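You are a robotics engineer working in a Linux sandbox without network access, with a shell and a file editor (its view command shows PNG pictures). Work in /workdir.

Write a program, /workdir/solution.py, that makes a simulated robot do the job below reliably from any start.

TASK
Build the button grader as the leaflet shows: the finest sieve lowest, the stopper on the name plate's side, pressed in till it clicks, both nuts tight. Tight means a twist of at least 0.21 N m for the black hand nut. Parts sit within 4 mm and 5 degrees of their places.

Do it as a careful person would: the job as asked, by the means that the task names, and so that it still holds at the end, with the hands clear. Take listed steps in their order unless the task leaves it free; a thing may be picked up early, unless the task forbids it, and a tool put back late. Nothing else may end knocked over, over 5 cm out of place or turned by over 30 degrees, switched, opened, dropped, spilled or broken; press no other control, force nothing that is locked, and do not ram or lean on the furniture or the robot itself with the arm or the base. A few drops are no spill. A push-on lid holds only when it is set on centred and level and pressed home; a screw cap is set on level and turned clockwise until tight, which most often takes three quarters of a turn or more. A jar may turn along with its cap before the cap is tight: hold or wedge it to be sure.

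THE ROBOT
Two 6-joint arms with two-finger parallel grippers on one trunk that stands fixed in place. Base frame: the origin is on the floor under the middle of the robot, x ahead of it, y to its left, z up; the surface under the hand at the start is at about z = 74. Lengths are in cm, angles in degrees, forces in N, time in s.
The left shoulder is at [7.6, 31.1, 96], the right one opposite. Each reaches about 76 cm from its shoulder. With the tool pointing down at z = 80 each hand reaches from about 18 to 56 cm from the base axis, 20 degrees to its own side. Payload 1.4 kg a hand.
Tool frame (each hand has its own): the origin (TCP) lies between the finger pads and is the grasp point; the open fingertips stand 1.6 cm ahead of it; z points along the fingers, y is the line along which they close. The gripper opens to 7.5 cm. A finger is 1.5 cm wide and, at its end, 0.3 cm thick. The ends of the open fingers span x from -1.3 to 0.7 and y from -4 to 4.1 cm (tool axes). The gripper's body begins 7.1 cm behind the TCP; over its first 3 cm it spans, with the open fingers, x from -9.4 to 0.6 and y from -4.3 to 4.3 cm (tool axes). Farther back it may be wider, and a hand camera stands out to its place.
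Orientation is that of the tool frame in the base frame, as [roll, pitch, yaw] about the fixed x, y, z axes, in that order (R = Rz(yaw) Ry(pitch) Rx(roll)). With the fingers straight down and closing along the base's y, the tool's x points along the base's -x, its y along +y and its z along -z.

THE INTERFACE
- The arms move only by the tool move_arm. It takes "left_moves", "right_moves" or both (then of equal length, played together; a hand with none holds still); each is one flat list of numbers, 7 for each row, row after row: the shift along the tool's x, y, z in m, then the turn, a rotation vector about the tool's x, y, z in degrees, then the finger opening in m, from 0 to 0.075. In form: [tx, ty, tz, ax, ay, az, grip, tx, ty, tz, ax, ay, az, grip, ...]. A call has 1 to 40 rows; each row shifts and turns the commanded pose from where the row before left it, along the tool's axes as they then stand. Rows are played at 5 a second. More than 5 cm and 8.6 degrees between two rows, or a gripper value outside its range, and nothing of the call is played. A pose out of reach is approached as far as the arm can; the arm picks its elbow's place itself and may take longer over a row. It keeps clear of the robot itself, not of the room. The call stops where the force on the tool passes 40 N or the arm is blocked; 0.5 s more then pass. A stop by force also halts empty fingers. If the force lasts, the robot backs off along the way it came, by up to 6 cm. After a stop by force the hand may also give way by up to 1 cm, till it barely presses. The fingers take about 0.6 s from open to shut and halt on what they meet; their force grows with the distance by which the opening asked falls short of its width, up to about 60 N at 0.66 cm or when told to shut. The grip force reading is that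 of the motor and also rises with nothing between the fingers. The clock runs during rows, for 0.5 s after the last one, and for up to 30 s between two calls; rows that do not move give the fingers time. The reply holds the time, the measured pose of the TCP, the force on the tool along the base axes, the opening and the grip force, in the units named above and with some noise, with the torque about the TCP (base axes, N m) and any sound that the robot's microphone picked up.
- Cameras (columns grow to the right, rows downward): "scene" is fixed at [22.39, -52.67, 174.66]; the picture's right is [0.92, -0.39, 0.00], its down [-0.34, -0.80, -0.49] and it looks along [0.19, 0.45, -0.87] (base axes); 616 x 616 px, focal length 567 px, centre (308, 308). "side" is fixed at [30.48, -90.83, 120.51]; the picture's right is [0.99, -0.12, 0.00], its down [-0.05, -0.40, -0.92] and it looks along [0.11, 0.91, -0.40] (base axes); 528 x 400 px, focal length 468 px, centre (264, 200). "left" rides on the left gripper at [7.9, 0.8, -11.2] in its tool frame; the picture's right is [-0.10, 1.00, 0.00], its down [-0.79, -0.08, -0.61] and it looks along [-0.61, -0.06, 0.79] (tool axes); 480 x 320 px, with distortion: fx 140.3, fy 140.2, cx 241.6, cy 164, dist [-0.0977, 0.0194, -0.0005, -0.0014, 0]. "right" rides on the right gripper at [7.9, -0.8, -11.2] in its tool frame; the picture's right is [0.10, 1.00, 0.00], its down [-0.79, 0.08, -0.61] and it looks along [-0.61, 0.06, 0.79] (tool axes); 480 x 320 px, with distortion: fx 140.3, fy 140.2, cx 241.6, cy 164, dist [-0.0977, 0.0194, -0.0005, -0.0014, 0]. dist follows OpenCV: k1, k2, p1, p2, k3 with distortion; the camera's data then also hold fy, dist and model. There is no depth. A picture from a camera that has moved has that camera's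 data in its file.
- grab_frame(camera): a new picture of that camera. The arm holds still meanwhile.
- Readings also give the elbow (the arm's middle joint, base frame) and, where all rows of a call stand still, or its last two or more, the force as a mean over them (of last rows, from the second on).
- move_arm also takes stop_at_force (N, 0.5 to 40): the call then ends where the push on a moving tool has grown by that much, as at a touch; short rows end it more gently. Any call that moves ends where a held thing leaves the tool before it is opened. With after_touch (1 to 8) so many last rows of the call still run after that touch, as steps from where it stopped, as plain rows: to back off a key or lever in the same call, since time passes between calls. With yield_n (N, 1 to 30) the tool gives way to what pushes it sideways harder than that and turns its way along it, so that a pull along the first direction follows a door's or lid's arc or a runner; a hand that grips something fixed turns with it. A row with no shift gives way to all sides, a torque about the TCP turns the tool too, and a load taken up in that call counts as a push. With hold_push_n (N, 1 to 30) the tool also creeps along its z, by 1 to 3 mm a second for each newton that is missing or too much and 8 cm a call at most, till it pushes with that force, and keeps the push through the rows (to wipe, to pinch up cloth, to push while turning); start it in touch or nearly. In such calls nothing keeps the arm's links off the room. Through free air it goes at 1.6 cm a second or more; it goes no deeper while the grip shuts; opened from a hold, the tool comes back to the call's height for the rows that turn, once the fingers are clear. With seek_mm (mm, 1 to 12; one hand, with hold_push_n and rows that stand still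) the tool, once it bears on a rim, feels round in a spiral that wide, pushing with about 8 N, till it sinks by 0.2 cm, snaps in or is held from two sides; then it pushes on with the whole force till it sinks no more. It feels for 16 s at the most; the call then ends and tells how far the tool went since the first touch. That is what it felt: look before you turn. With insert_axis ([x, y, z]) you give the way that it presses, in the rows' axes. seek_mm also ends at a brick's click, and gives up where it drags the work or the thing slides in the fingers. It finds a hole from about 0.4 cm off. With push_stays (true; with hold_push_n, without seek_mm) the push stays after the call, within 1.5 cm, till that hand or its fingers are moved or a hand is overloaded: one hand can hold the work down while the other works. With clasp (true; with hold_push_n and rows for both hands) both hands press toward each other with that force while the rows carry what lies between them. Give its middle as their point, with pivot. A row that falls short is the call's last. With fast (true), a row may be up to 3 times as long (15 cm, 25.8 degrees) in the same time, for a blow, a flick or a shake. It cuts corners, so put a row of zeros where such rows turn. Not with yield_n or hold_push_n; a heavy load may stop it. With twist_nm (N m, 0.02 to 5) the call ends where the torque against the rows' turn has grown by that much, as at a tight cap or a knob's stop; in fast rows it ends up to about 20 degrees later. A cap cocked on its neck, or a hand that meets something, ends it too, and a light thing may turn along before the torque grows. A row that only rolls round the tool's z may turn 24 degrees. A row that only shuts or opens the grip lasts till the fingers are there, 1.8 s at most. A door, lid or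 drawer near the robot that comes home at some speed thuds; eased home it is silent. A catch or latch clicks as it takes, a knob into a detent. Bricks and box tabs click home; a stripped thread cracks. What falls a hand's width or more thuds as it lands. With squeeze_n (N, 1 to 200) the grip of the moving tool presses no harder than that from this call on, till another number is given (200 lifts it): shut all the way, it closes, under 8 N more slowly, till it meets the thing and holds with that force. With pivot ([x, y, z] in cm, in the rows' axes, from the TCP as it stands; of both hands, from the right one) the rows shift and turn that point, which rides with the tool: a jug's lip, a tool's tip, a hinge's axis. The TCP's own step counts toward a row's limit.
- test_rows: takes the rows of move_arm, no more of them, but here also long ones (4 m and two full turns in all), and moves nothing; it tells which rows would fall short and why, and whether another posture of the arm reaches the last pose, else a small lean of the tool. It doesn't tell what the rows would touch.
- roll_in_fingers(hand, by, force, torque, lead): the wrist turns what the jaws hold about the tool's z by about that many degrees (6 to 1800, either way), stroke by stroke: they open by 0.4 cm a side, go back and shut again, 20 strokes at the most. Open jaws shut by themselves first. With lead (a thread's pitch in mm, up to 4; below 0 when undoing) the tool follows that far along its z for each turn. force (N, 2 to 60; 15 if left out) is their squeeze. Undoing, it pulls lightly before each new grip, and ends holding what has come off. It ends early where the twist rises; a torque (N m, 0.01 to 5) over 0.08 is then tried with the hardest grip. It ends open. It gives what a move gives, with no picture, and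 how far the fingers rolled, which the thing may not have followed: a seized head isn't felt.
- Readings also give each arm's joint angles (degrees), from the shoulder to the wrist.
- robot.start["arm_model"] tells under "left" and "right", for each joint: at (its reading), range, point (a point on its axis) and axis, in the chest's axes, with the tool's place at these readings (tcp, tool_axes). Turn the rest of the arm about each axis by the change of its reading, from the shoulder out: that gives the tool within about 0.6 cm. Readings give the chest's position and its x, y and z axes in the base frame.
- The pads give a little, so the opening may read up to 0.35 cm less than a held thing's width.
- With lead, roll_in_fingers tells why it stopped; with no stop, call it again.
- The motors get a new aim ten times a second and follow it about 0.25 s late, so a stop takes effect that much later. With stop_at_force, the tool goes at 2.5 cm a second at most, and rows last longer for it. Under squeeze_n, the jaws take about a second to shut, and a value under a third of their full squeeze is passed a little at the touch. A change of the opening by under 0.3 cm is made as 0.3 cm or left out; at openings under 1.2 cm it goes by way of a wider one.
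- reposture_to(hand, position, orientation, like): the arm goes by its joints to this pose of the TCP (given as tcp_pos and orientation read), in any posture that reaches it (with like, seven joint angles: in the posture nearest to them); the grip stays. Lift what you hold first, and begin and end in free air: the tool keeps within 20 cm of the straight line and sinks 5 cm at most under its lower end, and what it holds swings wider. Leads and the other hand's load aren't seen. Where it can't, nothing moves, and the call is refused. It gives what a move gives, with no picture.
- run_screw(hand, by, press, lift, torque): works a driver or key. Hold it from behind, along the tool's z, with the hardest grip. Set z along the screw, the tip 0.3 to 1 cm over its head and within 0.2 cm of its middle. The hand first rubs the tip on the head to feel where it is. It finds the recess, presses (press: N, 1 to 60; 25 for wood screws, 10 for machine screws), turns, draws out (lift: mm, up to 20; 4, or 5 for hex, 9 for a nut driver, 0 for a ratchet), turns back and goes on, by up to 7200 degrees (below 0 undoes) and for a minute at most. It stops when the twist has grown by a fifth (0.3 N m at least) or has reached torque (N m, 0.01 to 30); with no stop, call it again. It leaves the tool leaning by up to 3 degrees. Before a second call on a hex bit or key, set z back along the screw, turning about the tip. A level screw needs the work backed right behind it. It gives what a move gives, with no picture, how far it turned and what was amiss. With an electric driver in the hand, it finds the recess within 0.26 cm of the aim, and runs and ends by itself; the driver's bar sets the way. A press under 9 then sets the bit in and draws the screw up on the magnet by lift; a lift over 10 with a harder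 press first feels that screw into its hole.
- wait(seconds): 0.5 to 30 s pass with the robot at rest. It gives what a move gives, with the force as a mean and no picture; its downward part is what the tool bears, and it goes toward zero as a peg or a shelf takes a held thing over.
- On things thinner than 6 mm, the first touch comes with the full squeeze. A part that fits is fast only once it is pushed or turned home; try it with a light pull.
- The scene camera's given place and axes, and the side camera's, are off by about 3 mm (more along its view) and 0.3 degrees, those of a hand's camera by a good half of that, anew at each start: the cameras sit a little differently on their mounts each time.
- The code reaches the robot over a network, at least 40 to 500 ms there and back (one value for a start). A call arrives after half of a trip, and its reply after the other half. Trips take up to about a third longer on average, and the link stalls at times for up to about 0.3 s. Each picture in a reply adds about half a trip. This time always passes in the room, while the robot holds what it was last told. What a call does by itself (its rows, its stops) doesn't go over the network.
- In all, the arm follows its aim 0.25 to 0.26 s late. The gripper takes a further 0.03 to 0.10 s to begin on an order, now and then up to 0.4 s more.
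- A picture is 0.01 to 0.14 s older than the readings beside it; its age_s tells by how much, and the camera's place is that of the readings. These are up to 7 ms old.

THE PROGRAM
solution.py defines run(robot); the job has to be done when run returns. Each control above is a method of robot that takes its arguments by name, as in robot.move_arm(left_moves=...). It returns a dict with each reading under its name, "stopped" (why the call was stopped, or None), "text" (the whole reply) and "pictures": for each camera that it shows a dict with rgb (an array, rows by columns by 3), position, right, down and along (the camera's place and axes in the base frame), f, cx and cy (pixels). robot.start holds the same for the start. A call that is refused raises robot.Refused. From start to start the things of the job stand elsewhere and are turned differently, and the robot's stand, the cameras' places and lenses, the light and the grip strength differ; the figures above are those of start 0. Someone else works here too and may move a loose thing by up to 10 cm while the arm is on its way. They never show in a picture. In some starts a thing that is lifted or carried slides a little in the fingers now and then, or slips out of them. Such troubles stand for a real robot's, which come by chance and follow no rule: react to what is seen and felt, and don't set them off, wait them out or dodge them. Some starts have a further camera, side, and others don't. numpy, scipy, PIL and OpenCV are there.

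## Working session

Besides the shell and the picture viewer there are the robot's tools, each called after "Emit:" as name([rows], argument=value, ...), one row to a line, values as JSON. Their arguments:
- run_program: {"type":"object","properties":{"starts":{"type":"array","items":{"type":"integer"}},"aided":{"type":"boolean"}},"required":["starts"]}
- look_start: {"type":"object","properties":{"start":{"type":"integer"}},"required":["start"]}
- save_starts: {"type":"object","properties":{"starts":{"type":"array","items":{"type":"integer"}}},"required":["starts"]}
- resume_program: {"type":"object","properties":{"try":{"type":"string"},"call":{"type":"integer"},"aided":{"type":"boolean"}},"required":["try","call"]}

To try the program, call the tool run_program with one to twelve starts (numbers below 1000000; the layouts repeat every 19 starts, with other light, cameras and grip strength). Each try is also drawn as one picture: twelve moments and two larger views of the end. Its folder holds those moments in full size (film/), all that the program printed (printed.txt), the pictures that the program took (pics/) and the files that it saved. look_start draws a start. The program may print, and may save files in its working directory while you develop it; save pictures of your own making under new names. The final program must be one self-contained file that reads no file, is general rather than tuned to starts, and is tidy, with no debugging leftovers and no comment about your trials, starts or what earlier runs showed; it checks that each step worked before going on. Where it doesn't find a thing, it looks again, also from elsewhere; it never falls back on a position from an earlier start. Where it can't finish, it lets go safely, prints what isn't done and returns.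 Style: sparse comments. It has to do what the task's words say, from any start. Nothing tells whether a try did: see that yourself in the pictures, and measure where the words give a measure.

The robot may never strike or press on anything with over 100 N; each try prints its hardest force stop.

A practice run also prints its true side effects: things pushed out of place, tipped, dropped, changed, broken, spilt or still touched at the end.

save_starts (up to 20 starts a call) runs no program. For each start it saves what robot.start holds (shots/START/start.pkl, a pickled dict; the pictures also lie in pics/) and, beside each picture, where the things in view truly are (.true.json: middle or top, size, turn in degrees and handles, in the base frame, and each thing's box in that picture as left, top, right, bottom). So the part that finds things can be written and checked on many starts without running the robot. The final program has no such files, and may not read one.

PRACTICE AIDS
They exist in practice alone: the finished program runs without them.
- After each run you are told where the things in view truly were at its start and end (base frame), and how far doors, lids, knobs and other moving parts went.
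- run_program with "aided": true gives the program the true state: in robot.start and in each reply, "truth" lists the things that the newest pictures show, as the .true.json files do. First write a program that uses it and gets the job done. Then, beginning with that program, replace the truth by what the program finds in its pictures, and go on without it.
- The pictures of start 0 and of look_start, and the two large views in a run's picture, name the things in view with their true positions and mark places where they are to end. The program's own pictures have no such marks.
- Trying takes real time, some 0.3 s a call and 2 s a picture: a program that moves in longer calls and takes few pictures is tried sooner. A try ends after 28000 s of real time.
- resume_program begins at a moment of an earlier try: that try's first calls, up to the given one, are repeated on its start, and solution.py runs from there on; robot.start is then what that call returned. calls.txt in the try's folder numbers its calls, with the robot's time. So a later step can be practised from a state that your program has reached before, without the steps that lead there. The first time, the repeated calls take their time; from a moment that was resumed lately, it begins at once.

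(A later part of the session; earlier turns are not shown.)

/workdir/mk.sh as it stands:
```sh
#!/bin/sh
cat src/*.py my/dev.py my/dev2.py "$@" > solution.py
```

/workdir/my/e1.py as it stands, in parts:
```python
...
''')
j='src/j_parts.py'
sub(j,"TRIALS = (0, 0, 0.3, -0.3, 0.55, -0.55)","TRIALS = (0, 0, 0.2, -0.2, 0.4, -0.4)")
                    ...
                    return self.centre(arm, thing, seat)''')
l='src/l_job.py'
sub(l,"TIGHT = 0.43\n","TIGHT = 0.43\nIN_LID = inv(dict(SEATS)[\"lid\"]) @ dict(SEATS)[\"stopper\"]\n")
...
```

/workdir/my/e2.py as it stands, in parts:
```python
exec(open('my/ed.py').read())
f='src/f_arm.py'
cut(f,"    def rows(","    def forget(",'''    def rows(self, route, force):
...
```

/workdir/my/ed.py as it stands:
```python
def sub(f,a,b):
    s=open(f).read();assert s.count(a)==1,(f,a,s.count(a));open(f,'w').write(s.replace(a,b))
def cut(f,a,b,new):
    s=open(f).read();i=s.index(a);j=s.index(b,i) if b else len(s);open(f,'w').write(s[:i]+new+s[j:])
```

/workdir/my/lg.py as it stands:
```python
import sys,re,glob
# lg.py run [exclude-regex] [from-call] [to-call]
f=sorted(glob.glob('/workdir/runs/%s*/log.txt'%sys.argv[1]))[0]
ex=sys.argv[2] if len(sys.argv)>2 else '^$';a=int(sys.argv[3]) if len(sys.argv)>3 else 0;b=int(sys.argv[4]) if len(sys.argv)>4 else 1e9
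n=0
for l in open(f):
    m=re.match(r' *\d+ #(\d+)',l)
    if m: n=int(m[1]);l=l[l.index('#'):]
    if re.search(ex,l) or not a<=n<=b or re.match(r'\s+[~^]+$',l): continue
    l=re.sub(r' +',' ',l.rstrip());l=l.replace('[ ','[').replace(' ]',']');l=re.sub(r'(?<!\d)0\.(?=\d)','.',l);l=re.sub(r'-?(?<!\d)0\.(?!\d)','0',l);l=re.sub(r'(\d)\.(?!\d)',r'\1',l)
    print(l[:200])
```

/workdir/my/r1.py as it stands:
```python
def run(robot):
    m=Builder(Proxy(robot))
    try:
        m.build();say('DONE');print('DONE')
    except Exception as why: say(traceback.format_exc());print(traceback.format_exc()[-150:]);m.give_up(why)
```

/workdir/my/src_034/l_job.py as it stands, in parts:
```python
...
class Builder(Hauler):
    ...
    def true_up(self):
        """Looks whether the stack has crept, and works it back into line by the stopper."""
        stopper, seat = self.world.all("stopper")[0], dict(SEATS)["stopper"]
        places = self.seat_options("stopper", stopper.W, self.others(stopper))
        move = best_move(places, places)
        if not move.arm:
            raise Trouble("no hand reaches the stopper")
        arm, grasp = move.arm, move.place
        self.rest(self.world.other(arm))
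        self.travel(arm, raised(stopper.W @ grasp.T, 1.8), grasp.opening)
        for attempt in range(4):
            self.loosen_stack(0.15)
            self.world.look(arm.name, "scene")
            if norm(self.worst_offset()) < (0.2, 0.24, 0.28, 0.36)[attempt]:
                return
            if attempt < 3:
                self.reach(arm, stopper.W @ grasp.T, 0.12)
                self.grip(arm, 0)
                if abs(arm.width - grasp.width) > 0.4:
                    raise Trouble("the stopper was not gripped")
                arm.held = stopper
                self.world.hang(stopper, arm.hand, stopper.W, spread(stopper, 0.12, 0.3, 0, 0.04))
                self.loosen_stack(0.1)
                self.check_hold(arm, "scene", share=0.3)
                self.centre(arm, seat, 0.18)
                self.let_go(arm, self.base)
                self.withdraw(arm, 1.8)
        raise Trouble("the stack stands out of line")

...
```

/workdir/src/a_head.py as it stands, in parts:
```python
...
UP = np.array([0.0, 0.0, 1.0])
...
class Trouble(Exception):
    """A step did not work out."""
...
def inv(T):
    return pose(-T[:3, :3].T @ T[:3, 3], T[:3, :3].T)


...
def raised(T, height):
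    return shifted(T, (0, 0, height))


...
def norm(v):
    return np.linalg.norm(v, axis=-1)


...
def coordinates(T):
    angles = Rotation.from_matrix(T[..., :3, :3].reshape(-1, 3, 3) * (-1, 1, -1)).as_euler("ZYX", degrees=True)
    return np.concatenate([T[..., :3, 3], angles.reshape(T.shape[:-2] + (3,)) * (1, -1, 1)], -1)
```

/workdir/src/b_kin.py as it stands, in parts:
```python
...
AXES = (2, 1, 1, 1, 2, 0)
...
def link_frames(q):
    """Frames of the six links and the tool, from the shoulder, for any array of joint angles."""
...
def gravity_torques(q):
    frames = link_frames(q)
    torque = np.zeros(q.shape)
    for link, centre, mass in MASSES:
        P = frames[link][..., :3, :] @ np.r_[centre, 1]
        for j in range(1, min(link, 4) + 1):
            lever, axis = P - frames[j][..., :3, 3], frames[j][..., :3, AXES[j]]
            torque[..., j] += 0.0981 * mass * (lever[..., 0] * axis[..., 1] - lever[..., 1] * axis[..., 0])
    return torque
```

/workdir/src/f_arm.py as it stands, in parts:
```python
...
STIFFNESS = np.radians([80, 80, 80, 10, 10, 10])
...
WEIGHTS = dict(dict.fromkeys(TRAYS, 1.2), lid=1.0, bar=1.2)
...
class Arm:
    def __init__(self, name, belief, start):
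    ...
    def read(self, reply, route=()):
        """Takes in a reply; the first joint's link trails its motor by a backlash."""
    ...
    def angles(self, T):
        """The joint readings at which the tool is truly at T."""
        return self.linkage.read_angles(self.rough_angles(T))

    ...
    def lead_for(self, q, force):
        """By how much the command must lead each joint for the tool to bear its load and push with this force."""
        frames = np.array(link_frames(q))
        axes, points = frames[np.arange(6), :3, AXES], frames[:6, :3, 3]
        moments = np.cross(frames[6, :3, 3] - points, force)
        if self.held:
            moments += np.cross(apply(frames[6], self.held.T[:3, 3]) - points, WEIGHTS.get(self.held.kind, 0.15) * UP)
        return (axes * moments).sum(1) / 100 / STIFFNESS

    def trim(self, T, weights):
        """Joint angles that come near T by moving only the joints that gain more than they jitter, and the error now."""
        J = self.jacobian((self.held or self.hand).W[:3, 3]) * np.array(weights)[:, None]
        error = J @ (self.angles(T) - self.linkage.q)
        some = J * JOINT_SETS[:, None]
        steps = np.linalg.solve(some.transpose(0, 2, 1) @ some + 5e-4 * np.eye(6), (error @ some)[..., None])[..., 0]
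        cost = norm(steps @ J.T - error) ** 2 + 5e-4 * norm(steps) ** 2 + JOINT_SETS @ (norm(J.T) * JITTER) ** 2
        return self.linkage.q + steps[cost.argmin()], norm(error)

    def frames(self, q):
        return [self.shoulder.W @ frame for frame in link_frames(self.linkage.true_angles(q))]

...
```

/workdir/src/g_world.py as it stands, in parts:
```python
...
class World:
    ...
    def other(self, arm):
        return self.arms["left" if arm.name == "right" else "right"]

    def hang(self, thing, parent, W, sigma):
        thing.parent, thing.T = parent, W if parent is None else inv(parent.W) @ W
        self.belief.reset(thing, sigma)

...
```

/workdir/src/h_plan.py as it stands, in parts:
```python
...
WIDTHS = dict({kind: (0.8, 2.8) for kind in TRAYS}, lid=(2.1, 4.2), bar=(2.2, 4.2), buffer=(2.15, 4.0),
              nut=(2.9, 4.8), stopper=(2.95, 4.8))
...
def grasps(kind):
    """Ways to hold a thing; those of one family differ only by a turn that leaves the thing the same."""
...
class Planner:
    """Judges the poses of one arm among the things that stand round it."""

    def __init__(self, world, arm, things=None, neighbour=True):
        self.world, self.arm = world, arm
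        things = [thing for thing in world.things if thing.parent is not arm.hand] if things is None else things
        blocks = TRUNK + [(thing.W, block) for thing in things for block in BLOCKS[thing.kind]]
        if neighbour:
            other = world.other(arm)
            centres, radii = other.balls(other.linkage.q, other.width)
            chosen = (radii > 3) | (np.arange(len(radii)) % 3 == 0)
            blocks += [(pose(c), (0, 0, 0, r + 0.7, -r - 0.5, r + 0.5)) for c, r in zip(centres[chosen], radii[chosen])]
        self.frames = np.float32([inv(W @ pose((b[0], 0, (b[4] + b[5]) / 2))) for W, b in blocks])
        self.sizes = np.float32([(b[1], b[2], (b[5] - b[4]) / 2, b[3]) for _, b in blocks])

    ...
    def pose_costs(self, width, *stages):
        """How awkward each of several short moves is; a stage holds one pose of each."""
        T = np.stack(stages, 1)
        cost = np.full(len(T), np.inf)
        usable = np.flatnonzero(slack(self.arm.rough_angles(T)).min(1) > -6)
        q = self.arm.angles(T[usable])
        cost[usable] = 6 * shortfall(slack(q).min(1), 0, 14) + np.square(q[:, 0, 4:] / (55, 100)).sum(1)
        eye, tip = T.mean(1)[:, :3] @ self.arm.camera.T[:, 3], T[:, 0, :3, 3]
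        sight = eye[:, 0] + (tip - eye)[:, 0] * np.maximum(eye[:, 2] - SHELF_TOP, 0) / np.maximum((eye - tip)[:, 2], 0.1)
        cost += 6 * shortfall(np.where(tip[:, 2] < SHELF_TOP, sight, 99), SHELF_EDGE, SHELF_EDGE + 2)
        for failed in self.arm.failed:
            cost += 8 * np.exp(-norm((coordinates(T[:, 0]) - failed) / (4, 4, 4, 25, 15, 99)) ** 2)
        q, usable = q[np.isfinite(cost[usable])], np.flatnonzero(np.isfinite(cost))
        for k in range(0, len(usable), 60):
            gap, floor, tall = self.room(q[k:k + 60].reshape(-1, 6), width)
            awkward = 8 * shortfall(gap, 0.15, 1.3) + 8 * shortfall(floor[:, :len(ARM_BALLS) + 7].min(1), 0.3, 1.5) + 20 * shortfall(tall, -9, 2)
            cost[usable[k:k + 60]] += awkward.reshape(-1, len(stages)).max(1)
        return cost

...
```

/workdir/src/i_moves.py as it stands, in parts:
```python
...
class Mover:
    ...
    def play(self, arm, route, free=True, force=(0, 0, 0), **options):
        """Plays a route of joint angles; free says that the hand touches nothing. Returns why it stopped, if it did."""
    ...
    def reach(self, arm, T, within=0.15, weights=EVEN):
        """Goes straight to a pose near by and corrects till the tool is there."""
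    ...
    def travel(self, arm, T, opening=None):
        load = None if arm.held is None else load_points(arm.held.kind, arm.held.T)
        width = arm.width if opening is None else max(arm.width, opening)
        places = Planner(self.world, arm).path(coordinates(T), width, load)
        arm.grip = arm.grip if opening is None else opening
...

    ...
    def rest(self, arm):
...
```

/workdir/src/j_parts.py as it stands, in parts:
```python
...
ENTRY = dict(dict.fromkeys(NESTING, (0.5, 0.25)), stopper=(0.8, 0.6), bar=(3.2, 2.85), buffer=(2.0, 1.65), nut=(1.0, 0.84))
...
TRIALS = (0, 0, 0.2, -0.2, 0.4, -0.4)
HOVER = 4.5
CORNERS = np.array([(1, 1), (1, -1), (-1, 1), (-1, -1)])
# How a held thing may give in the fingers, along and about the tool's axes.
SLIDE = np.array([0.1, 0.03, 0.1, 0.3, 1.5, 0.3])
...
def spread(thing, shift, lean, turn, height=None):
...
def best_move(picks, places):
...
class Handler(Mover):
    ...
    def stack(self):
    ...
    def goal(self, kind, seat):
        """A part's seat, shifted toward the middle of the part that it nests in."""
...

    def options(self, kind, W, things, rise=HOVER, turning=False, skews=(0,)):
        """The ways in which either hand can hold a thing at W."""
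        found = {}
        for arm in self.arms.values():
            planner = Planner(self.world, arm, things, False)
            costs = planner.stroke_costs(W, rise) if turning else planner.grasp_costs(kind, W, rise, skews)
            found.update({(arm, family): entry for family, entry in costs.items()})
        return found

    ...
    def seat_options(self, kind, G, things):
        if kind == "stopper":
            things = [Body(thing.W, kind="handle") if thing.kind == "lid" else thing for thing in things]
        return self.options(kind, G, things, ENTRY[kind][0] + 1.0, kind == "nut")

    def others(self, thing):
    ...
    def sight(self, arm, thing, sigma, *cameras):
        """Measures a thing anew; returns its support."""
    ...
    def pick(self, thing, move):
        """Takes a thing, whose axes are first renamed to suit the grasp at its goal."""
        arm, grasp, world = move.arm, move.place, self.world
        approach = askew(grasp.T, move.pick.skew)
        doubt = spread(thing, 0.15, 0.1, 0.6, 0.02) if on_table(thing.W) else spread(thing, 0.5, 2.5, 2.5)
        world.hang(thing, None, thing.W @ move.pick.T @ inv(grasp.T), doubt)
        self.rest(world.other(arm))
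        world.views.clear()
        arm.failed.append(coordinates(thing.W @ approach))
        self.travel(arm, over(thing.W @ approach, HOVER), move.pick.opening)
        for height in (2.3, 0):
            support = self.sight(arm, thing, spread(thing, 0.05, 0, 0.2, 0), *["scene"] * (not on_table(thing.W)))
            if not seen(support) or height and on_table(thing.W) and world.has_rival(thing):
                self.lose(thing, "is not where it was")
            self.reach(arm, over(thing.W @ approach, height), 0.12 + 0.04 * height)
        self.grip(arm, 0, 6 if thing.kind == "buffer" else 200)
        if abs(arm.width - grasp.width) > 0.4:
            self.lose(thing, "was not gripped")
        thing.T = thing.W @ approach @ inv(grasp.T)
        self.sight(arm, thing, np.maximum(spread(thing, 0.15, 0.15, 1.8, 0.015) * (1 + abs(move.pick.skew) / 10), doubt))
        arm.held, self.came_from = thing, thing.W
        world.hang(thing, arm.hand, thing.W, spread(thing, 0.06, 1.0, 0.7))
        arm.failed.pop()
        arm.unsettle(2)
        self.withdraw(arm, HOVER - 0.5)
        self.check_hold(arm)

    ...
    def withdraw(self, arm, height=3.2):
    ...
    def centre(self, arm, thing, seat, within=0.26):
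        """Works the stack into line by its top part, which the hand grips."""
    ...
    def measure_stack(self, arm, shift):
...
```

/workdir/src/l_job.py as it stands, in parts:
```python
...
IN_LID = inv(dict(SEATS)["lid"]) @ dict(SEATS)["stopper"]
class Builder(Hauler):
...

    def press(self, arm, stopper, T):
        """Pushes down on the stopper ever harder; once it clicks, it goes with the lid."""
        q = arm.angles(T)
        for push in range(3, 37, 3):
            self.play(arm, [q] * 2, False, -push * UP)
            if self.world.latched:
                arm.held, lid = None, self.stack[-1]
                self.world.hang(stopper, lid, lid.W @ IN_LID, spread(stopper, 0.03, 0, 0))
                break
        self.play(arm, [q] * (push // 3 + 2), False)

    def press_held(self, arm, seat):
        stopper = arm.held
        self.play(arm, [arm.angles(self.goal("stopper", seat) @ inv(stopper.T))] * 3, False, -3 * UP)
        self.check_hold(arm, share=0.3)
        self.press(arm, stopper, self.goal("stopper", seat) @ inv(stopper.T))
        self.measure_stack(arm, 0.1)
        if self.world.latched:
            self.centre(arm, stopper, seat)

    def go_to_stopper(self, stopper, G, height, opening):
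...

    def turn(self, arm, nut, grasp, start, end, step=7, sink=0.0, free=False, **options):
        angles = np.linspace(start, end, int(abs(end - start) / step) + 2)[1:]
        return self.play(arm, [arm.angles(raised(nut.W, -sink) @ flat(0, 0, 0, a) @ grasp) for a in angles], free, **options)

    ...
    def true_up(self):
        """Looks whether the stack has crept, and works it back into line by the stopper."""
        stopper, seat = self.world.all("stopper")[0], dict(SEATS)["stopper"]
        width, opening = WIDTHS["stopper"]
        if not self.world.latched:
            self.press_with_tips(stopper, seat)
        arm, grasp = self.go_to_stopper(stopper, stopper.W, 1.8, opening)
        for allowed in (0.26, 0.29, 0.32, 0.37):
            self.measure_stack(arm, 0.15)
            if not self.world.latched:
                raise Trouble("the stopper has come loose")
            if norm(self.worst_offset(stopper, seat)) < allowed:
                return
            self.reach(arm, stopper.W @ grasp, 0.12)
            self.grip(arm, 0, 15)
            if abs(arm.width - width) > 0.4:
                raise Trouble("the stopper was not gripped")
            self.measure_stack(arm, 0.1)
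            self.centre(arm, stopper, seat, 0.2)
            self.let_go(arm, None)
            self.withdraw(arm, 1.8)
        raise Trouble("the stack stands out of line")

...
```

```bash
cd /workdir; cat > my/e3.py <<'E'
exec(open('my/ed.py').read())
f='src/f_arm.py'
cut(f,"        frames = np.array(link_frames(q))\n","    def trim(",'''        frames = link_frames(q)
        axes = np.stack([frame[..., :3, axis] for frame, axis in zip(frames, AXES)], -2)
        points = np.stack([frame[..., :3, 3] for frame in frames[:6]], -2)
        moments = np.cross(frames[6][..., None, :3, 3] - points, force)
        if self.held:
            moments += np.cross((frames[6] @ self.held.T)[..., None, :3, 3] - points, WEIGHTS.get(self.held.kind, 0.15) * UP)
        return (axes * moments).sum(-1) / 100 / STIFFNESS

    def give(self, q, push):
        """How far the command must lie beyond the tool for a push downward."""
        return norm((link_frames(q + self.lead_for(q, -push * UP))[-1] - link_frames(q)[-1])[..., :3, 3])

''')
h='src/h_plan.py'
sub(h,'''    def __init__(self, world, arm, things=None, neighbour=True):
        self.world, self.arm = world, arm
''','''    def __init__(self, world, arm, things=None, neighbour=True, push=0):
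        self.world, self.arm, self.push = world, arm, push
''')
sub(h,'''        eye, tip = T.mean(1)''','''        if self.push:
            cost[usable] += np.maximum(self.arm.give(q[:, 0], self.push) - 10, 0) ** 2 / 4
        eye, tip = T.mean(1)''')
j='src/j_parts.py'
sub(j,"HOVER = 4.5\n","HOVER = 4.5\nPRESS = 27\n")
sub(j,"turning=False, skews=(0,)):","turning=False, skews=(0,), push=0):")
sub(j,"planner = Planner(self.world, arm, things, False)\n            costs","planner = Planner(self.world, arm, things, False, push)\n            costs")
sub(j,'''        return self.options(kind, G, things, ENTRY[kind][0] + 1.0, kind == "nut")''','''        push = PRESS * (kind == "stopper" and not self.world.latched)
        return self.options(kind, G, things, ENTRY[kind][0] + 1.0, kind == "nut", push=push)''')
l='src/l_job.py'
cut(l,"    def press(","    def press_held(",'''    def tie(self, stopper):
        """A stopper that has clicked goes with the lid."""
        lid = self.stack[-1]
        self.world.hang(stopper, lid, lid.W @ IN_LID, spread(stopper, 0.03, 0, 0))

    def press(self, arm, T):
        """Pushes down on the stopper ever harder, till it clicks."""
        q = arm.angles(T)
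        for push in range(3, 37, 3):
            self.play(arm, [q] * 2, False, -push * UP)
            if self.world.latched:
                break
        self.play(arm, [q] * (push // 3 + 2), False)

''')
cut(l,"        self.press(arm, stopper, self.goal","    def turn(",'''        self.press(arm, self.goal("stopper", seat) @ inv(stopper.T))
        if self.world.latched:
            arm.held = None
            self.tie(stopper)
            self.measure_stack(arm, 0.1)
            self.centre(arm, stopper, seat)

    def press_with_tips(self, stopper, seat):
        tips = raised(np.array([grasp.T for grasp in grasps("stopper")]), 1.15)
        T = self.goal("stopper", seat) @ tips
        costs = {arm: Planner(self.world, arm, self.others(stopper), False, PRESS).pose_costs(0.5, raised(T, 0.3), raised(T, 2.5))
                 for arm in self.arms.values()}
        arm = min(costs, key=lambda arm: costs[arm].min())
        k = costs[arm].argmin()
        if np.isinf(costs[arm][k]):
            raise Trouble("no hand reaches the stopper")
        arm.failed.append(coordinates(T[k]))
        self.rest(self.world.other(arm))
        self.travel(arm, raised(T[k], 2.5), 0.5)
        self.sight(arm, stopper, spread(stopper, 0.05, 0.5, 0))
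        T = self.goal("stopper", seat) @ tips[k]
        self.reach(arm, raised(T, 0.6))
        self.press(arm, T)
        self.withdraw(arm)
        return arm

''')
sub(l,'''        width, opening = WIDTHS["stopper"]
        if not self.world.latched:
            self.press_with_tips(stopper, seat)
        arm, grasp = self.go_to_stopper(stopper, stopper.W, 1.8, opening)
''','''        if not self.world.latched:
            self.press_with_tips(stopper, seat)
        self.tie(stopper)
        places = self.seat_options("stopper", stopper.W, self.others(stopper))
        _, arm, _, grasp = best_move(places, places)
        if not arm:
            raise Trouble("no hand reaches the stopper")
        self.rest(self.world.other(arm))
        self.travel(arm, raised(stopper.W @ grasp.T, 1.8), grasp.opening)
''')
sub(l,"self.reach(arm, stopper.W @ grasp, 0.12)","self.reach(arm, stopper.W @ grasp.T, 0.12)")
sub(l,"if abs(arm.width - width) > 0.4:","if abs(arm.width - grasp.width) > 0.4:")
E
python3 my/e3.py;  my/res.sh 034_start10 step13_1 13 "m.world.latched=False;m.step()"
```

```text
034_start10
2304 #937 STATE step13_1
```

Emit:
resume_program(try="034_start10", call=937, aided=true)

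```text
start 10: the program ran to its end; ended at 2480 s after 36 calls; force stops 0; side effects: none; picture: runs/040_start10/film.png
truly, at the start (base frame, cm): grader base middle [59.9, 7.9, 86.4], turned -95.0 degrees; white catch pan middle [66.6, 46.5, 75.5], turned 137.0 degrees; red sieve middle [58.9, -13.9, 75.5], turned 165.0 degrees; yellow sieve middle [38.6, 31.5, 75.5], turned 84.0 degrees; green sieve middle [57.5, -31.5, 75.5], turned -78.0 degrees; blue sieve middle [43.7, 47.8, 75.5], turned -77.0 degrees; black sieve middle [36.6, -15.0, 75.5], turned -114.0 degrees; wooden lid middle [60.4, 28.9, 75.5], turned 12.0 degrees; cross bar middle [34.0, 10.7, 74.6], turned -118.0 degrees; rubber buffer middle [41.6, -46.7, 74.5], turned 77.0 degrees; rubber buffer middle [30.9, -39.7, 74.5], turned -143.0 degrees; orange stopper middle [46.7, 9.5, 75.1], turned -133.0 degrees; black hand nut middle [46.4, -42.4, 74.8], turned -90.0 degrees; black hand nut middle [36.5, -27.0, 74.8], turned -95.0 degrees
truly, at the end (base frame, cm): grader base middle [41.3, -5.8, 86.4], turned -58.0 degrees; white catch pan middle [41.3, -5.7, 78.8], turned 32.0 degrees; red sieve middle [41.3, -5.7, 81.3], turned -148.0 degrees; yellow sieve middle [41.2, -5.8, 83.8], turned 122.0 degrees; green sieve middle [41.2, -5.8, 86.3], turned -58.0 degrees; blue sieve middle [41.2, -5.8, 88.8], turned -58.0 degrees; black sieve middle [41.3, -5.9, 91.3], turned 32.0 degrees; wooden lid middle [41.4, -5.8, 93.8], turned -58.0 degrees; cross bar middle [41.3, -5.8, 96.1], turned 122.0 degrees; rubber buffer middle [46.1, -13.6, 97.2], turned 70.0 degrees; rubber buffer middle [36.5, 2.0, 97.2], turned 8.0 degrees; orange stopper middle [38.8, -7.4, 93.9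], turned -173.0 degrees; black hand nut middle [36.4, 2.1, 98.5], turned -18.0 degrees; black hand nut middle [46.1, -13.6, 98.5], turned -60.0 degrees
```

```bash
cd /workdir; python3 my/lg.py 040_start10 'stops so far|reach' | cut -c1-200
```

```text
#937 STATE step13_1
#937 == end
#939 sight stopper [44 36] rel [.05 -2.63 19.03 1.95 -.17 -.13] TRUE [.02 -2.61 18.99] -115.0 0
#949 TEXT heard: snap
#962 width 2.89
#964 STATE cen964
#964 stack true [41.3 -5.8 -58] [0 .1] [0 .1] [-.1 .2] [-.1 .2] [-.1 .2] [9.2 -.1] [0 .4] est [0 .2] [0 .1] [-.1 .1] [-.1 .2] [0 .2] [0 .2] [0 .3]
#969 stack true [41.3 -5.8 -58] [-.1 .1] [-.1 .1] [-.1 -.1] [-.1 -.1] [-.1 -.1] [9.2 -.1] [.1 .1] est [0 .1] [0 0] [0 -.1] [0 -.1] [0 -.1] [0 -.1] [.1 .1]
#969 let_go
#973 stack true [41.3 -5.8 -58] [-.1 .1] [-.1 .1] [-.1 -.1] [-.1 -.1] [-.1 -.1] [9.2 -.1] [.1 .1] est [0 .1] [0 0] [0 -.1] [0 -.1] [0 -.1] [0 -.1] [.1 0]
#973 STATE end
```

```bash
cd /workdir; ./mk.sh my/r1.py; python3 -m pyflakes solution.py 2>&1 | head
```

```text
python3.13: No module named pyflakes
```

Emit:
run_program(starts=[25,36,37,21,22,24,27,28,31,32,19,29], aided=true)

```text
start 25: the program ran to its end; ended at 1725 s after 765 calls; force stops 0; side effects: none; picture: runs/041_start25/film.png
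truly, at the start (base frame, cm): grader base middle [60.4, 9.6, 86.4], turned 39.0 degrees; white catch pan middle [57.1, 53.2, 75.5], turned 156.0 degrees; red sieve middle [64.6, -16.1, 75.5], turned -109.0 degrees; yellow sieve middle [42.1, 33.9, 75.5], turned -82.0 degrees; green sieve middle [53.9, -37.1, 75.5], turned 13.0 degrees; blue sieve middle [40.3, 51.3, 75.5], turned -67.0 degrees; black sieve middle [46.8, -10.7, 75.5], turned -88.0 degrees; wooden lid middle [68.7, 36.5, 75.5], turned -161.0 degrees; cross bar middle [44.3, 11.4, 74.6], turned -90.0 degrees; rubber buffer middle [48.3, -22.4, 74.5], turned 13.0 degrees; rubber buffer middle [41.7, -41.8, 74.5], turned 48.0 degrees; orange stopper middle [36.8, 7.8, 75.1], turned -19.0 degrees; black hand nut middle [38.7, -30.5, 74.8], turned -170.0 degrees; black hand nut middle [37.8, -21.7, 74.8], turned 4.0 degrees
truly, at the end (base frame, cm): grader base middle [44.7, 3.4, 86.4], turned 78.0 degrees; white catch pan middle [44.6, 3.4, 78.8], turned 168.0 degrees; red sieve middle [44.7, 3.4, 81.3], turned -13.0 degrees; yellow sieve middle [44.6, 3.4, 83.8], turned 167.0 degrees; green sieve middle [44.6, 3.4, 86.3], turned 77.0 degrees; blue sieve middle [44.6, 3.5, 88.8], turned 167.0 degrees; black sieve middle [44.6, 3.6, 91.3], turned -103.0 degrees; wooden lid middle [44.5, 3.6, 93.8], turned 78.0 degrees; cross bar middle [44.7, 3.5, 96.1], turned 78.0 degrees; rubber buffer middle [42.6, -5.6, 97.2], turned 77.0 degrees; rubber buffer middle [46.6, 12.3, 97.2], turned 137.0 degrees; orange stopper middle [47.5, 2.9, 93.9], turned 28.0 degrees; black hand nut middle [42.7, -5.6, 98.5], turned -126.0 degrees; black hand nut middle [46.6, 12.4, 98.5], turned 61.0 degrees
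Setback: the blue is not where it was
Setback: no hand reaches the stopper
Setback: no hand reaches the stopper
Setback: no hand reaches the stopper
Setback: no hand reaches the stopper
Setback: no hand reaches the stopper
Setback: no hand reaches the stopper
,*a,**k)
  File "solution.py", line 2026, in true_up
    raise Trouble("no hand reaches the stopper")
<run_path>.Trouble: no hand reaches the stopper

Stopped: no hand reaches the stopper
Not done: the last check of the stack

start 36: the program ran to its end; ended at 1956 s after 852 calls; force stops 0; side effects: none; picture: runs/041_start36/film.png
truly, at the start (base frame, cm): grader base middle [47.5, 14.9, 86.4], turned 87.0 degrees; white catch pan middle [52.2, 56.1, 75.5], turned -69.0 degrees; red sieve middle [48.8, -7.2, 75.5], turned 7.0 degrees; yellow sieve middle [25.9, 34.9, 75.5], turned 62.0 degrees; green sieve middle [53.0, -23.1, 75.5], turned -127.0 degrees; blue sieve middle [34.0, 55.9, 75.5], turned 35.0 degrees; black sieve middle [33.9, -9.1, 75.5], turned -91.0 degrees; wooden lid middle [42.5, 36.2, 75.5], turned -103.0 degrees; cross bar middle [30.5, 13.4, 74.6], turned -104.0 degrees; rubber buffer middle [39.4, -22.3, 74.5], turned 76.0 degrees; rubber buffer middle [40.2, -34.0, 74.5], turned 32.0 degrees; orange stopper middle [39.7, -28.0, 75.1], turned 136.0 degrees; black hand nut middle [19.7, 9.7, 74.8], turned 1.0 degrees; black hand nut middle [21.6, -21.1, 74.8], turned 147.0 degrees
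truly, at the end (base frame, cm): grader base middle [41.8, 3.7, 86.4], turned 77.0 degrees; white catch pan middle [41.8, 3.7, 78.8], turned 167.0 degrees; red sieve middle [41.8, 3.8, 81.3], turned -13.0 degrees; yellow sieve middle [41.8, 3.9, 83.8], turned -103.0 degrees; green sieve middle [41.7, 3.8, 86.3], turned -103.0 degrees; blue sieve middle [41.6, 3.8, 88.8], turned -103.0 degrees; black sieve middle [41.5, 3.8, 91.3], turned -103.0 degrees; wooden lid middle [41.5, 3.8, 93.8], turned 77.0 degrees; cross bar middle [41.7, 3.7, 96.1], turned -102.0 degrees; rubber buffer middle [43.7, 12.7, 97.2], turned 54.0 degrees; rubber buffer middle [39.7, -5.3, 97.2], turned 115.0 degrees; orange stopper middle [44.4, 3.2, 93.9], turned 134.0 degrees; black hand nut middle [39.7, -5.3, 98.5], turned 44.0 degrees; black hand nut middle [43.8, 12.6, 98.5], turned -153.0 degrees
Setback: the blue is not where it was
Setback: the stopper would not go in
DONE

start 37: the program ran to its end; ended at 1712 s after 688 calls; force stops 0; side effects: none; picture: runs/041_start37/film.png
truly, at the start (base frame, cm): grader base middle [49.3, 3.9, 86.4], turned -97.0 degrees; white catch pan middle [56.8, 50.1, 75.5], turned -112.0 degrees; red sieve middle [58.3, -17.7, 75.5], turned -85.0 degrees; yellow sieve middle [37.4, 26.1, 75.5], turned 23.0 degrees; green sieve middle [63.2, -33.1, 75.5], turned -111.0 degrees; blue sieve middle [35.7, 43.4, 75.5], turned -157.0 degrees; black sieve middle [43.4, -17.7, 75.5], turned -93.0 degrees; wooden lid middle [60.6, 31.6, 75.5], turned 175.0 degrees; cross bar middle [34.3, 4.9, 74.6], turned -71.0 degrees; rubber buffer middle [30.1, -30.2, 74.5], turned 154.0 degrees; rubber buffer middle [61.4, -44.0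, 74.5], turned 168.0 degrees; orange stopper middle [30.4, -22.7, 75.1], turned 78.0 degrees; black hand nut middle [42.8, -30.7, 74.8], turned 123.0 degrees; black hand nut middle [32.7, -14.5, 74.8], turned -165.0 degrees
truly, at the end (base frame, cm): grader base middle [42.3, -2.6, 86.4], turned -84.0 degrees; white catch pan middle [42.3, -2.5, 78.8], turned -174.0 degrees; red sieve middle [42.3, -2.4, 81.3], turned 6.0 degrees; yellow sieve middle [42.3, -2.4, 83.8], turned -84.0 degrees; green sieve middle [42.2, -2.4, 86.3], turned -84.0 degrees; blue sieve middle [42.2, -2.5, 88.8], turned 96.0 degrees; black sieve middle [42.1, -2.4, 91.3], turned -84.0 degrees; wooden lid middle [42.1, -2.4, 93.8], turned -84.0 degrees; cross bar middle [42.2, -2.7, 96.1], turned -84.0 degrees; rubber buffer middle [41.3, 6.5, 97.2], turned 169.0 degrees; rubber buffer middle [43.2, -11.7, 97.2], turned -104.0 degrees; orange stopper middle [39.1, -2.7, 93.9], turned 42.0 degrees; black hand nut middle [43.3, -11.7, 98.5], turned 168.0 degrees; black hand nut middle [41.3, 6.6, 98.5], turned -174.0 degrees
DONE

start 21: the program ran to its end; ended at 1716 s after 686 calls; force stops 0; side effects: none; picture: runs/041_start21/film.png
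truly, at the start (base frame, cm): grader base middle [43.4, 12.6, 86.4], turned -172.0 degrees; white catch pan middle [47.8, 63.7, 75.5], turned -179.0 degrees; red sieve middle [47.4, -4.4, 75.5], turned -98.0 degrees; yellow sieve middle [34.2, 33.6, 75.5], turned 0.0 degrees; green sieve middle [41.1, -29.1, 75.5], turned -178.0 degrees; blue sieve middle [30.8, 53.0, 75.5], turned 104.0 degrees; black sieve middle [28.5, -5.4, 75.5], turned -74.0 degrees; wooden lid middle [49.7, 38.9, 75.5], turned 78.0 degrees; cross bar middle [26.7, 15.5, 74.6], turned -86.0 degrees; rubber buffer middle [61.7, -10.5, 74.5], turned -121.0 degrees; rubber buffer middle [39.6, -18.0, 74.5], turned -171.0 degrees; orange stopper middle [18.1, -2.2, 75.1], turned 82.0 degrees; black hand nut middle [21.1, 15.4, 74.8], turned -172.0 degrees; black hand nut middle [24.0, -17.8, 74.8], turned 116.0 degrees; leaflet middle [73.5, 16.3, 87.3], turned -87.0 degrees
truly, at the end (base frame, cm): grader base middle [37.7, 2.7, 86.4], turned -140.0 degrees; white catch pan middle [37.7, 2.8, 78.8], turned -140.0 degrees; red sieve middle [37.8, 2.8, 81.3], turned -50.0 degrees; yellow sieve middle [37.8, 2.8, 83.8], turned 40.0 degrees; green sieve middle [37.8, 2.8, 86.3], turned -140.0 degrees; blue sieve middle [37.7, 2.8, 88.8], turned 130.0 degrees; black sieve middle [37.7, 2.8, 91.3], turned 40.0 degrees; wooden lid middle [37.6, 2.9, 93.8], turned -140.0 degrees; cross bar middle [37.7, 2.9, 96.1], turned -141.0 degrees; rubber buffer middle [44.8, 8.7, 97.2], turned -104.0 degrees; rubber buffer middle [30.5, -3.1, 97.2], turned -161.0 degrees; orange stopper middle [35.7, 5.2, 93.9], turned 112.0 degrees; black hand nut middle [44.8, 8.6, 98.5], turned 151.0 degrees; black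 hand nut middle [30.6, -3.1, 98.5], turned 171.0 degrees
Setback: the yellow is not where it was
DONE

start 22: the program ran to its end; ended at 1527 s after 631 calls; force stops 0; side effects: none; picture: runs/041_start22/film.png
truly, at the start (base frame, cm): grader base middle [45.7, 6.4, 86.4], turned -90.0 degrees; white catch pan middle [59.8, 42.5, 75.5], turned -62.0 degrees; red sieve middle [59.4, -15.9, 75.5], turned 171.0 degrees; yellow sieve middle [34.6, 30.9, 75.5], turned -76.0 degrees; green sieve middle [56.6, -39.0, 75.5], turned -39.0 degrees; blue sieve middle [34.0, 47.2, 75.5], turned 167.0 degrees; black sieve middle [37.3, -16.2, 75.5], turned -11.0 degrees; wooden lid middle [59.8, 26.1, 75.5], turned -84.0 degrees; cross bar middle [30.2, 10.8, 74.6], turned -63.0 degrees; rubber buffer middle [40.6, -27.4, 74.5], turned -148.0 degrees; rubber buffer middle [32.6, -33.6, 74.5], turned 17.0 degrees; orange stopper middle [39.9, -47.0, 75.1], turned -104.0 degrees; black hand nut middle [27.3, -29.6, 74.8], turned -136.0 degrees; black hand nut middle [35.1, -28.1, 74.8], turned 30.0 degrees
truly, at the end (base frame, cm): grader base middle [41.6, 5.8, 86.4], turned -111.0 degrees; white catch pan middle [41.5, 5.8, 78.8], turned 159.0 degrees; red sieve middle [41.5, 5.8, 81.3], turned 159.0 degrees; yellow sieve middle [41.4, 5.8, 83.8], turned 159.0 degrees; green sieve middle [41.3, 5.8, 86.3], turned 69.0 degrees; blue sieve middle [41.4, 5.8, 88.8], turned 69.0 degrees; black sieve middle [41.3, 5.8, 91.3], turned -21.0 degrees; wooden lid middle [41.3, 5.7, 93.8], turned -111.0 degrees; cross bar middle [41.4, 5.7, 96.1], turned -111.0 degrees; rubber buffer middle [38.2, -2.8, 97.2], turned -89.0 degrees; rubber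 buffer middle [44.8, 14.4, 97.2], turned 133.0 degrees; orange stopper middle [38.5, 6.8, 93.9], turned -49.0 degrees; black hand nut middle [44.8, 14.4, 98.5], turned -65.0 degrees; black hand nut middle [38.3, -2.9, 98.5], turned 92.0 degrees
Setback: the stopper is not where it was
DONE

start 24: the program ran to its end; ended at 1595 s after 770 calls; force stops 0; side effects: none; picture: runs/041_start24/film.png
truly, at the start (base frame, cm): grader base middle [53.3, 16.7, 86.4], turned -91.0 degrees; white catch pan middle [76.0, 49.1, 75.5], turned -130.0 degrees; red sieve middle [62.6, -5.5, 75.5], turned -106.0 degrees; yellow sieve middle [39.1, 39.1, 75.5], turned -96.0 degrees; green sieve middle [47.2, -30.4, 75.5], turned -161.0 degrees; blue sieve middle [38.5, 56.5, 75.5], turned 172.0 degrees; black sieve middle [36.1, -12.6, 75.5], turned -1.0 degrees; wooden lid middle [60.1, 39.3, 75.5], turned -85.0 degrees; cross bar middle [35.5, 18.2, 74.6], turned -81.0 degrees; rubber buffer middle [30.8, -23.2, 74.5], turned -87.0 degrees; rubber buffer middle [38.4, -0.6, 74.5], turned -131.0 degrees; orange stopper middle [50.7, -1.0, 75.1], turned -151.0 degrees; black hand nut middle [72.9, -25.2, 74.8], turned 9.0 degrees; black hand nut middle [51.5, -15.6, 74.8], turned -37.0 degrees
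truly, at the end (base frame, cm): grader base middle [42.1, 7.7, 86.4], turned -119.0 degrees; white catch pan middle [42.1, 7.8, 78.8], turned 151.0 degrees; red sieve middle [42.0, 7.7, 81.3], turned -29.0 degrees; yellow sieve middle [41.9, 7.8, 83.8], turned 151.0 degrees; green sieve middle [41.9, 7.7, 86.3], turned -119.0 degrees; blue sieve middle [42.0, 7.7, 88.8], turned 61.0 degrees; black sieve middle [42.0, 7.7, 91.3], turned 61.0 degrees; wooden lid middle [42.0, 7.7, 93.8], turned -119.0 degrees; cross bar middle [42.1, 7.7, 96.1], turned -119.0 degrees; rubber buffer middle [37.6, -0.4, 97.2], turned -57.0 degrees; rubber buffer middle [46.5, 15.7, 97.2], turned -137.0 degrees; orange stopper middle [39.4, 9.2, 93.9], turned -150.0 degrees; black hand nut middle [46.5, 15.7, 98.5], turned 86.0 degrees; black hand nut middle [37.7, -0.4, 98.5], turned 6.0 degrees
Setback: the nut was not gripped
Setback: the nut was not gripped
DONE

start 27: the program ran to its end; ended at 1486 s after 679 calls; force stops 0; side effects: none; picture: runs/041_start27/film.png
truly, at the start (base frame, cm): grader base middle [39.1, 19.6, 86.4], turned -95.0 degrees; white catch pan middle [53.8, 61.2, 75.5], turned -126.0 degrees; red sieve middle [50.0, -2.2, 75.5], turned -116.0 degrees; yellow sieve middle [30.0, 41.3, 75.5], turned -70.0 degrees; green sieve middle [34.5, -30.9, 75.5], turned 25.0 degrees; blue sieve middle [35.0, 70.5, 75.5], turned -81.0 degrees; black sieve middle [30.6, -3.8, 75.5], turned -45.0 degrees; wooden lid middle [47.3, 39.8, 75.5], turned -92.0 degrees; cross bar middle [51.7, 20.5, 74.6], turned 99.0 degrees; rubber buffer middle [19.3, -0.1, 74.5], turned -107.0 degrees; rubber buffer middle [23.5, -29.5, 74.5], turned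 131.0 degrees; orange stopper middle [23.4, -19.8, 75.1], turned -101.0 degrees; black hand nut middle [50.2, -14.8, 74.8], turned 136.0 degrees; black hand nut middle [45.9, -21.4, 74.8], turned -126.0 degrees
truly, at the end (base frame, cm): grader base middle [36.5, 13.0, 86.4], turned -104.0 degrees; white catch pan middle [36.5, 13.1, 78.8], turned 77.0 degrees; red sieve middle [36.5, 13.1, 81.3], turned -103.0 degrees; yellow sieve middle [36.5, 13.1, 83.8], turned 167.0 degrees; green sieve middle [36.5, 13.1, 86.3], turned 167.0 degrees; blue sieve middle [36.5, 13.1, 88.8], turned 167.0 degrees; black sieve middle [36.4, 13.1, 91.3], turned -103.0 degrees; wooden lid middle [36.4, 13.1, 93.8], turned -103.0 degrees; cross bar middle [36.4, 13.1, 96.1], turned 76.0 degrees; rubber buffer middle [34.2, 4.1, 97.2], turned -42.0 degrees; rubber buffer middle [38.6, 22.0, 97.2], turned -97.0 degrees; orange stopper middle [33.5, 13.8, 93.9], turned -24.0 degrees; black hand nut middle [38.6, 22.0, 98.5], turned -141.0 degrees; black hand nut middle [34.3, 4.1, 98.5], turned -62.0 degrees
DONE

start 28: the program ran to its end; ended at 1686 s after 778 calls; force stops 0; side effects: none; picture: runs/041_start28/film.png
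truly, at the start (base frame, cm): grader base middle [44.2, 13.7, 86.4], turned -83.0 degrees; white catch pan middle [60.6, 53.7, 75.5], turned -43.0 degrees; red sieve middle [47.1, -7.4, 75.5], turned -89.0 degrees; yellow sieve middle [31.9, 34.6, 75.5], turned -105.0 degrees; green sieve middle [55.6, -24.9, 75.5], turned -144.0 degrees; blue sieve middle [28.1, 54.1, 75.5], turned -54.0 degrees; black sieve middle [33.0, -6.8, 75.5], turned -85.0 degrees; wooden lid middle [48.9, 35.6, 75.5], turned -100.0 degrees; cross bar middle [25.4, 17.3, 74.6], turned 136.0 degrees; rubber buffer middle [32.7, 6.0, 74.5], turned 12.0 degrees; rubber buffer middle [20.9, -15.0, 74.5], turned -85.0 degrees; orange stopper middle [21.8, 1.4, 75.1], turned 156.0 degrees; black hand nut middle [56.2, -2.8, 74.8], turned -99.0 degrees; black hand nut middle [42.8, -36.1, 74.8], turned 149.0 degrees; leaflet middle [72.1, 12.7, 87.3], turned -82.0 degrees
truly, at the end (base frame, cm): grader base middle [42.5, 4.3, 86.4], turned -117.0 degrees; white catch pan middle [42.6, 4.3, 78.8], turned 153.0 degrees; red sieve middle [42.6, 4.4, 81.3], turned 153.0 degrees; yellow sieve middle [42.6, 4.4, 83.8], turned 153.0 degrees; green sieve middle [42.5, 4.4, 86.3], turned -117.0 degrees; blue sieve middle [42.4, 4.4, 88.8], turned 153.0 degrees; black sieve middle [42.3, 4.4, 91.3], turned -117.0 degrees; wooden lid middle [42.2, 4.4, 93.8], turned -117.0 degrees; cross bar middle [42.4, 4.3, 96.1], turned 63.0 degrees; rubber buffer middle [38.3, -3.9, 97.2], turned -32.0 degrees; rubber buffer middle [46.6, 12.6, 97.2], turned 12.0 degrees; orange stopper middle [39.6, 5.8, 93.9], turned -180.0 degrees; black hand nut middle [38.3, -3.9, 98.5], turned -70.0 degrees; black hand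 nut middle [46.7, 12.5, 98.5], turned -72.0 degrees
Setback: the buffer is not where it was
DONE

start 31: the program ran to its end; ended at 1515 s after 664 calls; force stops 0; side effects: none; picture: runs/041_start31/film.png
truly, at the start (base frame, cm): grader base middle [48.7, 6.1, 86.4], turned -83.0 degrees; white catch pan middle [55.7, 46.4, 75.5], turned 11.0 degrees; red sieve middle [60.6, -18.3, 75.5], turned 0.0 degrees; yellow sieve middle [37.3, 26.0, 75.5], turned -90.0 degrees; green sieve middle [60.7, -33.7, 75.5], turned -139.0 degrees; blue sieve middle [37.0, 43.0, 75.5], turned 70.0 degrees; black sieve middle [40.3, -19.1, 75.5], turned -102.0 degrees; wooden lid middle [57.0, 27.7, 75.5], turned -78.0 degrees; cross bar middle [31.0, 0.4, 74.6], turned -99.0 degrees; rubber buffer middle [33.8, -35.7, 74.5], turned -12.0 degrees; rubber buffer middle [52.3, -46.4, 74.5], turned -98.0 degrees; orange stopper middle [65.1, 2.8, 75.1], turned -9.0 degrees; black hand nut middle [34.1, -31.0, 74.8], turned 110.0 degrees; black hand nut middle [46.1, -38.0, 74.8], turned 54.0 degrees
truly, at the end (base frame, cm): grader base middle [42.4, -4.7, 86.4], turned -71.0 degrees; white catch pan middle [42.4, -4.7, 78.8], turned -71.0 degrees; red sieve middle [42.5, -4.6, 81.3], turned 109.0 degrees; yellow sieve middle [42.5, -4.5, 83.8], turned -161.0 degrees; green sieve middle [42.6, -4.5, 86.3], turned -71.0 degrees; blue sieve middle [42.6, -4.6, 88.8], turned 19.0 degrees; black sieve middle [42.6, -4.7, 91.3], turned -71.0 degrees; wooden lid middle [42.6, -4.7, 93.8], turned -71.0 degrees; cross bar middle [42.5, -4.8, 96.1], turned -71.0 degrees; rubber buffer middle [39.4, 4.0, 97.2], turned 147.0 degrees; rubber buffer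 middle [45.5, -13.5, 97.2], turned 2.0 degrees; orange stopper middle [39.8, -5.7, 93.9], turned 31.0 degrees; black hand nut middle [39.4, 4.0, 98.5], turned -160.0 degrees; black hand nut middle [45.4, -13.4, 98.5], turned 105.0 degrees
DONE

start 32: the program ran to its end; ended at 1686 s after 682 calls; force stops 0; side effects: none; picture: runs/041_start32/film.png
truly, at the start (base frame, cm): grader base middle [49.8, 10.8, 86.4], turned -91.0 degrees; white catch pan middle [61.2, 55.5, 75.5], turned -24.0 degrees; red sieve middle [63.2, -10.8, 75.5], turned 171.0 degrees; yellow sieve middle [42.6, 35.0, 75.5], turned -118.0 degrees; green sieve middle [70.4, -26.6, 75.5], turned -112.0 degrees; blue sieve middle [40.3, 55.2, 75.5], turned -123.0 degrees; black sieve middle [34.7, -11.7, 75.5], turned -103.0 degrees; wooden lid middle [59.5, 33.8, 75.5], turned -92.0 degrees; cross bar middle [34.6, 12.5, 74.6], turned 98.0 degrees; rubber buffer middle [50.2, -39.4, 74.5], turned -145.0 degrees; rubber buffer middle [44.7, -23.4, 74.5], turned -23.0 degrees; orange stopper middle [36.8, -29.7, 75.1], turned -23.0 degrees; black hand nut middle [32.4, -40.6, 74.8], turned -7.0 degrees; black hand nut middle [51.6, -19.4, 74.8], turned -16.0 degrees
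truly, at the end (base frame, cm): grader base middle [41.5, 3.5, 86.4], turned -111.0 degrees; white catch pan middle [41.5, 3.5, 78.8], turned 159.0 degrees; red sieve middle [41.5, 3.6, 81.3], turned 159.0 degrees; yellow sieve middle [41.4, 3.6, 83.8], turned 159.0 degrees; green sieve middle [41.4, 3.5, 86.3], turned -21.0 degrees; blue sieve middle [41.4, 3.6, 88.8], turned 159.0 degrees; black sieve middle [41.4, 3.6, 91.3], turned -111.0 degrees; wooden lid middle [41.4, 3.6, 93.8], turned -111.0 degrees; cross bar middle [41.6, 3.6, 96.1], turned 69.0 degrees; rubber buffer middle [44.7, 12.1, 97.2], turned -96.0 degrees; rubber buffer middle [38.2, -5.0, 97.2], turned 34.0 degrees; orange stopper middle [38.5, 4.7, 93.9], turned -45.0 degrees; black hand nut middle [44.8, 12.1, 98.5], turned 84.0 degrees; black hand nut middle [38.2, -5.1, 98.5], turned 38.0 degrees
Setback: the blue is not where it was
DONE

start 19: the program ran to its end; ended at 1518 s after 758 calls; force stops 0; side effects: none; picture: runs/041_start19/film.png
truly, at the start (base frame, cm): grader base middle [49.3, 14.6, 86.4], turned -84.0 degrees; white catch pan middle [64.0, 55.2, 75.5], turned 103.0 degrees; red sieve middle [60.8, -7.0, 75.5], turned 95.0 degrees; yellow sieve middle [45.7, 37.6, 75.5], turned -83.0 degrees; green sieve middle [72.7, -22.5, 75.5], turned 113.0 degrees; blue sieve middle [47.1, 53.7, 75.5], turned -122.0 degrees; black sieve middle [44.1, -6.2, 75.5], turned -91.0 degrees; wooden lid middle [60.6, 34.5, 75.5], turned -94.0 degrees; cross bar middle [29.7, 25.6, 74.6], turned 92.0 degrees; rubber buffer middle [38.4, -40.3, 74.5], turned -65.0 degrees; rubber buffer middle [30.8, -2.6, 74.5], turned 49.0 degrees; orange stopper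 middle [33.0, -22.9, 75.1], turned -157.0 degrees; black hand nut middle [33.2, -12.1, 74.8], turned -123.0 degrees; black hand nut middle [48.9, -21.3, 74.8], turned -140.0 degrees
truly, at the end (base frame, cm): grader base middle [43.6, 1.4, 86.4], turned -90.0 degrees; white catch pan middle [43.6, 1.5, 78.8], turned 0.0 degrees; red sieve middle [43.6, 1.5, 81.3], turned -179.0 degrees; yellow sieve middle [43.6, 1.6, 83.8], turned -179.0 degrees; green sieve middle [43.6, 1.6, 86.3], turned -179.0 degrees; blue sieve middle [43.5, 1.5, 88.8], turned 91.0 degrees; black sieve middle [43.4, 1.5, 91.3], turned -89.0 degrees; wooden lid middle [43.4, 1.5, 93.8], turned -89.0 degrees; cross bar middle [43.4, 1.3, 96.1], turned 90.0 degrees; rubber buffer middle [43.5, -7.8, 97.2], turned 38.0 degrees; rubber buffer middle [43.4, 10.6, 97.2], turned 30.0 degrees; orange stopper middle [40.4, 1.5, 93.9], turned -176.0 degrees; black hand nut middle [43.5, 10.6, 98.5], turned -145.0 degrees; black hand nut middle [43.6, -7.8, 98.5], turned -100.0 degrees
Setback: the buffer would not go in
DONE

start 29: the program ran to its end; ended at 1525 s after 747 calls; force stops 0; side effects: none; picture: runs/041_start29/film.png
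truly, at the start (base frame, cm): grader base middle [59.9, 7.9, 86.4], turned -95.0 degrees; white catch pan middle [66.6, 46.5, 75.5], turned 137.0 degrees; red sieve middle [58.9, -13.9, 75.5], turned 165.0 degrees; yellow sieve middle [38.6, 31.5, 75.5], turned 84.0 degrees; green sieve middle [57.5, -31.5, 75.5], turned -78.0 degrees; blue sieve middle [43.7, 47.8, 75.5], turned -77.0 degrees; black sieve middle [36.6, -15.0, 75.5], turned -114.0 degrees; wooden lid middle [60.4, 28.9, 75.5], turned 12.0 degrees; cross bar middle [34.0, 10.7, 74.6], turned -118.0 degrees; rubber buffer middle [41.6, -46.7, 74.5], turned 77.0 degrees; rubber buffer middle [30.9, -39.7, 74.5], turned -143.0 degrees; orange stopper middle [46.7, 9.5, 75.1], turned -133.0 degrees; black hand nut middle [46.4, -42.4, 74.8], turned -90.0 degrees; black hand nut middle [36.5, -27.0, 74.8], turned -95.0 degrees
truly, at the end (base frame, cm): grader base middle [40.2, -11.4, 86.4], turned -105.0 degrees; white catch pan middle [40.3, -11.4, 78.8], turned -15.0 degrees; red sieve middle [40.4, -11.3, 81.3], turned 165.0 degrees; yellow sieve middle [40.4, -11.3, 83.8], turned -15.0 degrees; green sieve middle [40.3, -11.3, 86.3], turned -105.0 degrees; blue sieve middle [40.2, -11.4, 88.8], turned -105.0 degrees; black sieve middle [40.2, -11.4, 91.3], turned -15.0 degrees; wooden lid middle [40.2, -11.5, 93.8], turned -105.0 degrees; cross bar middle [40.2, -11.4, 96.1], turned -105.0 degrees; rubber buffer middle [37.8, -20.3, 97.2], turned 162.0 degrees; rubber buffer middle [42.5, -2.6, 97.2], turned -28.0 degrees; orange stopper middle [37.3, -10.7, 93.9], turned -137.0 degrees; black hand nut middle [37.9, -20.3, 98.5], turned -46.0 degrees; black hand nut middle [42.6, -2.5, 98.5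], turned -50.0 degrees
DONE
```

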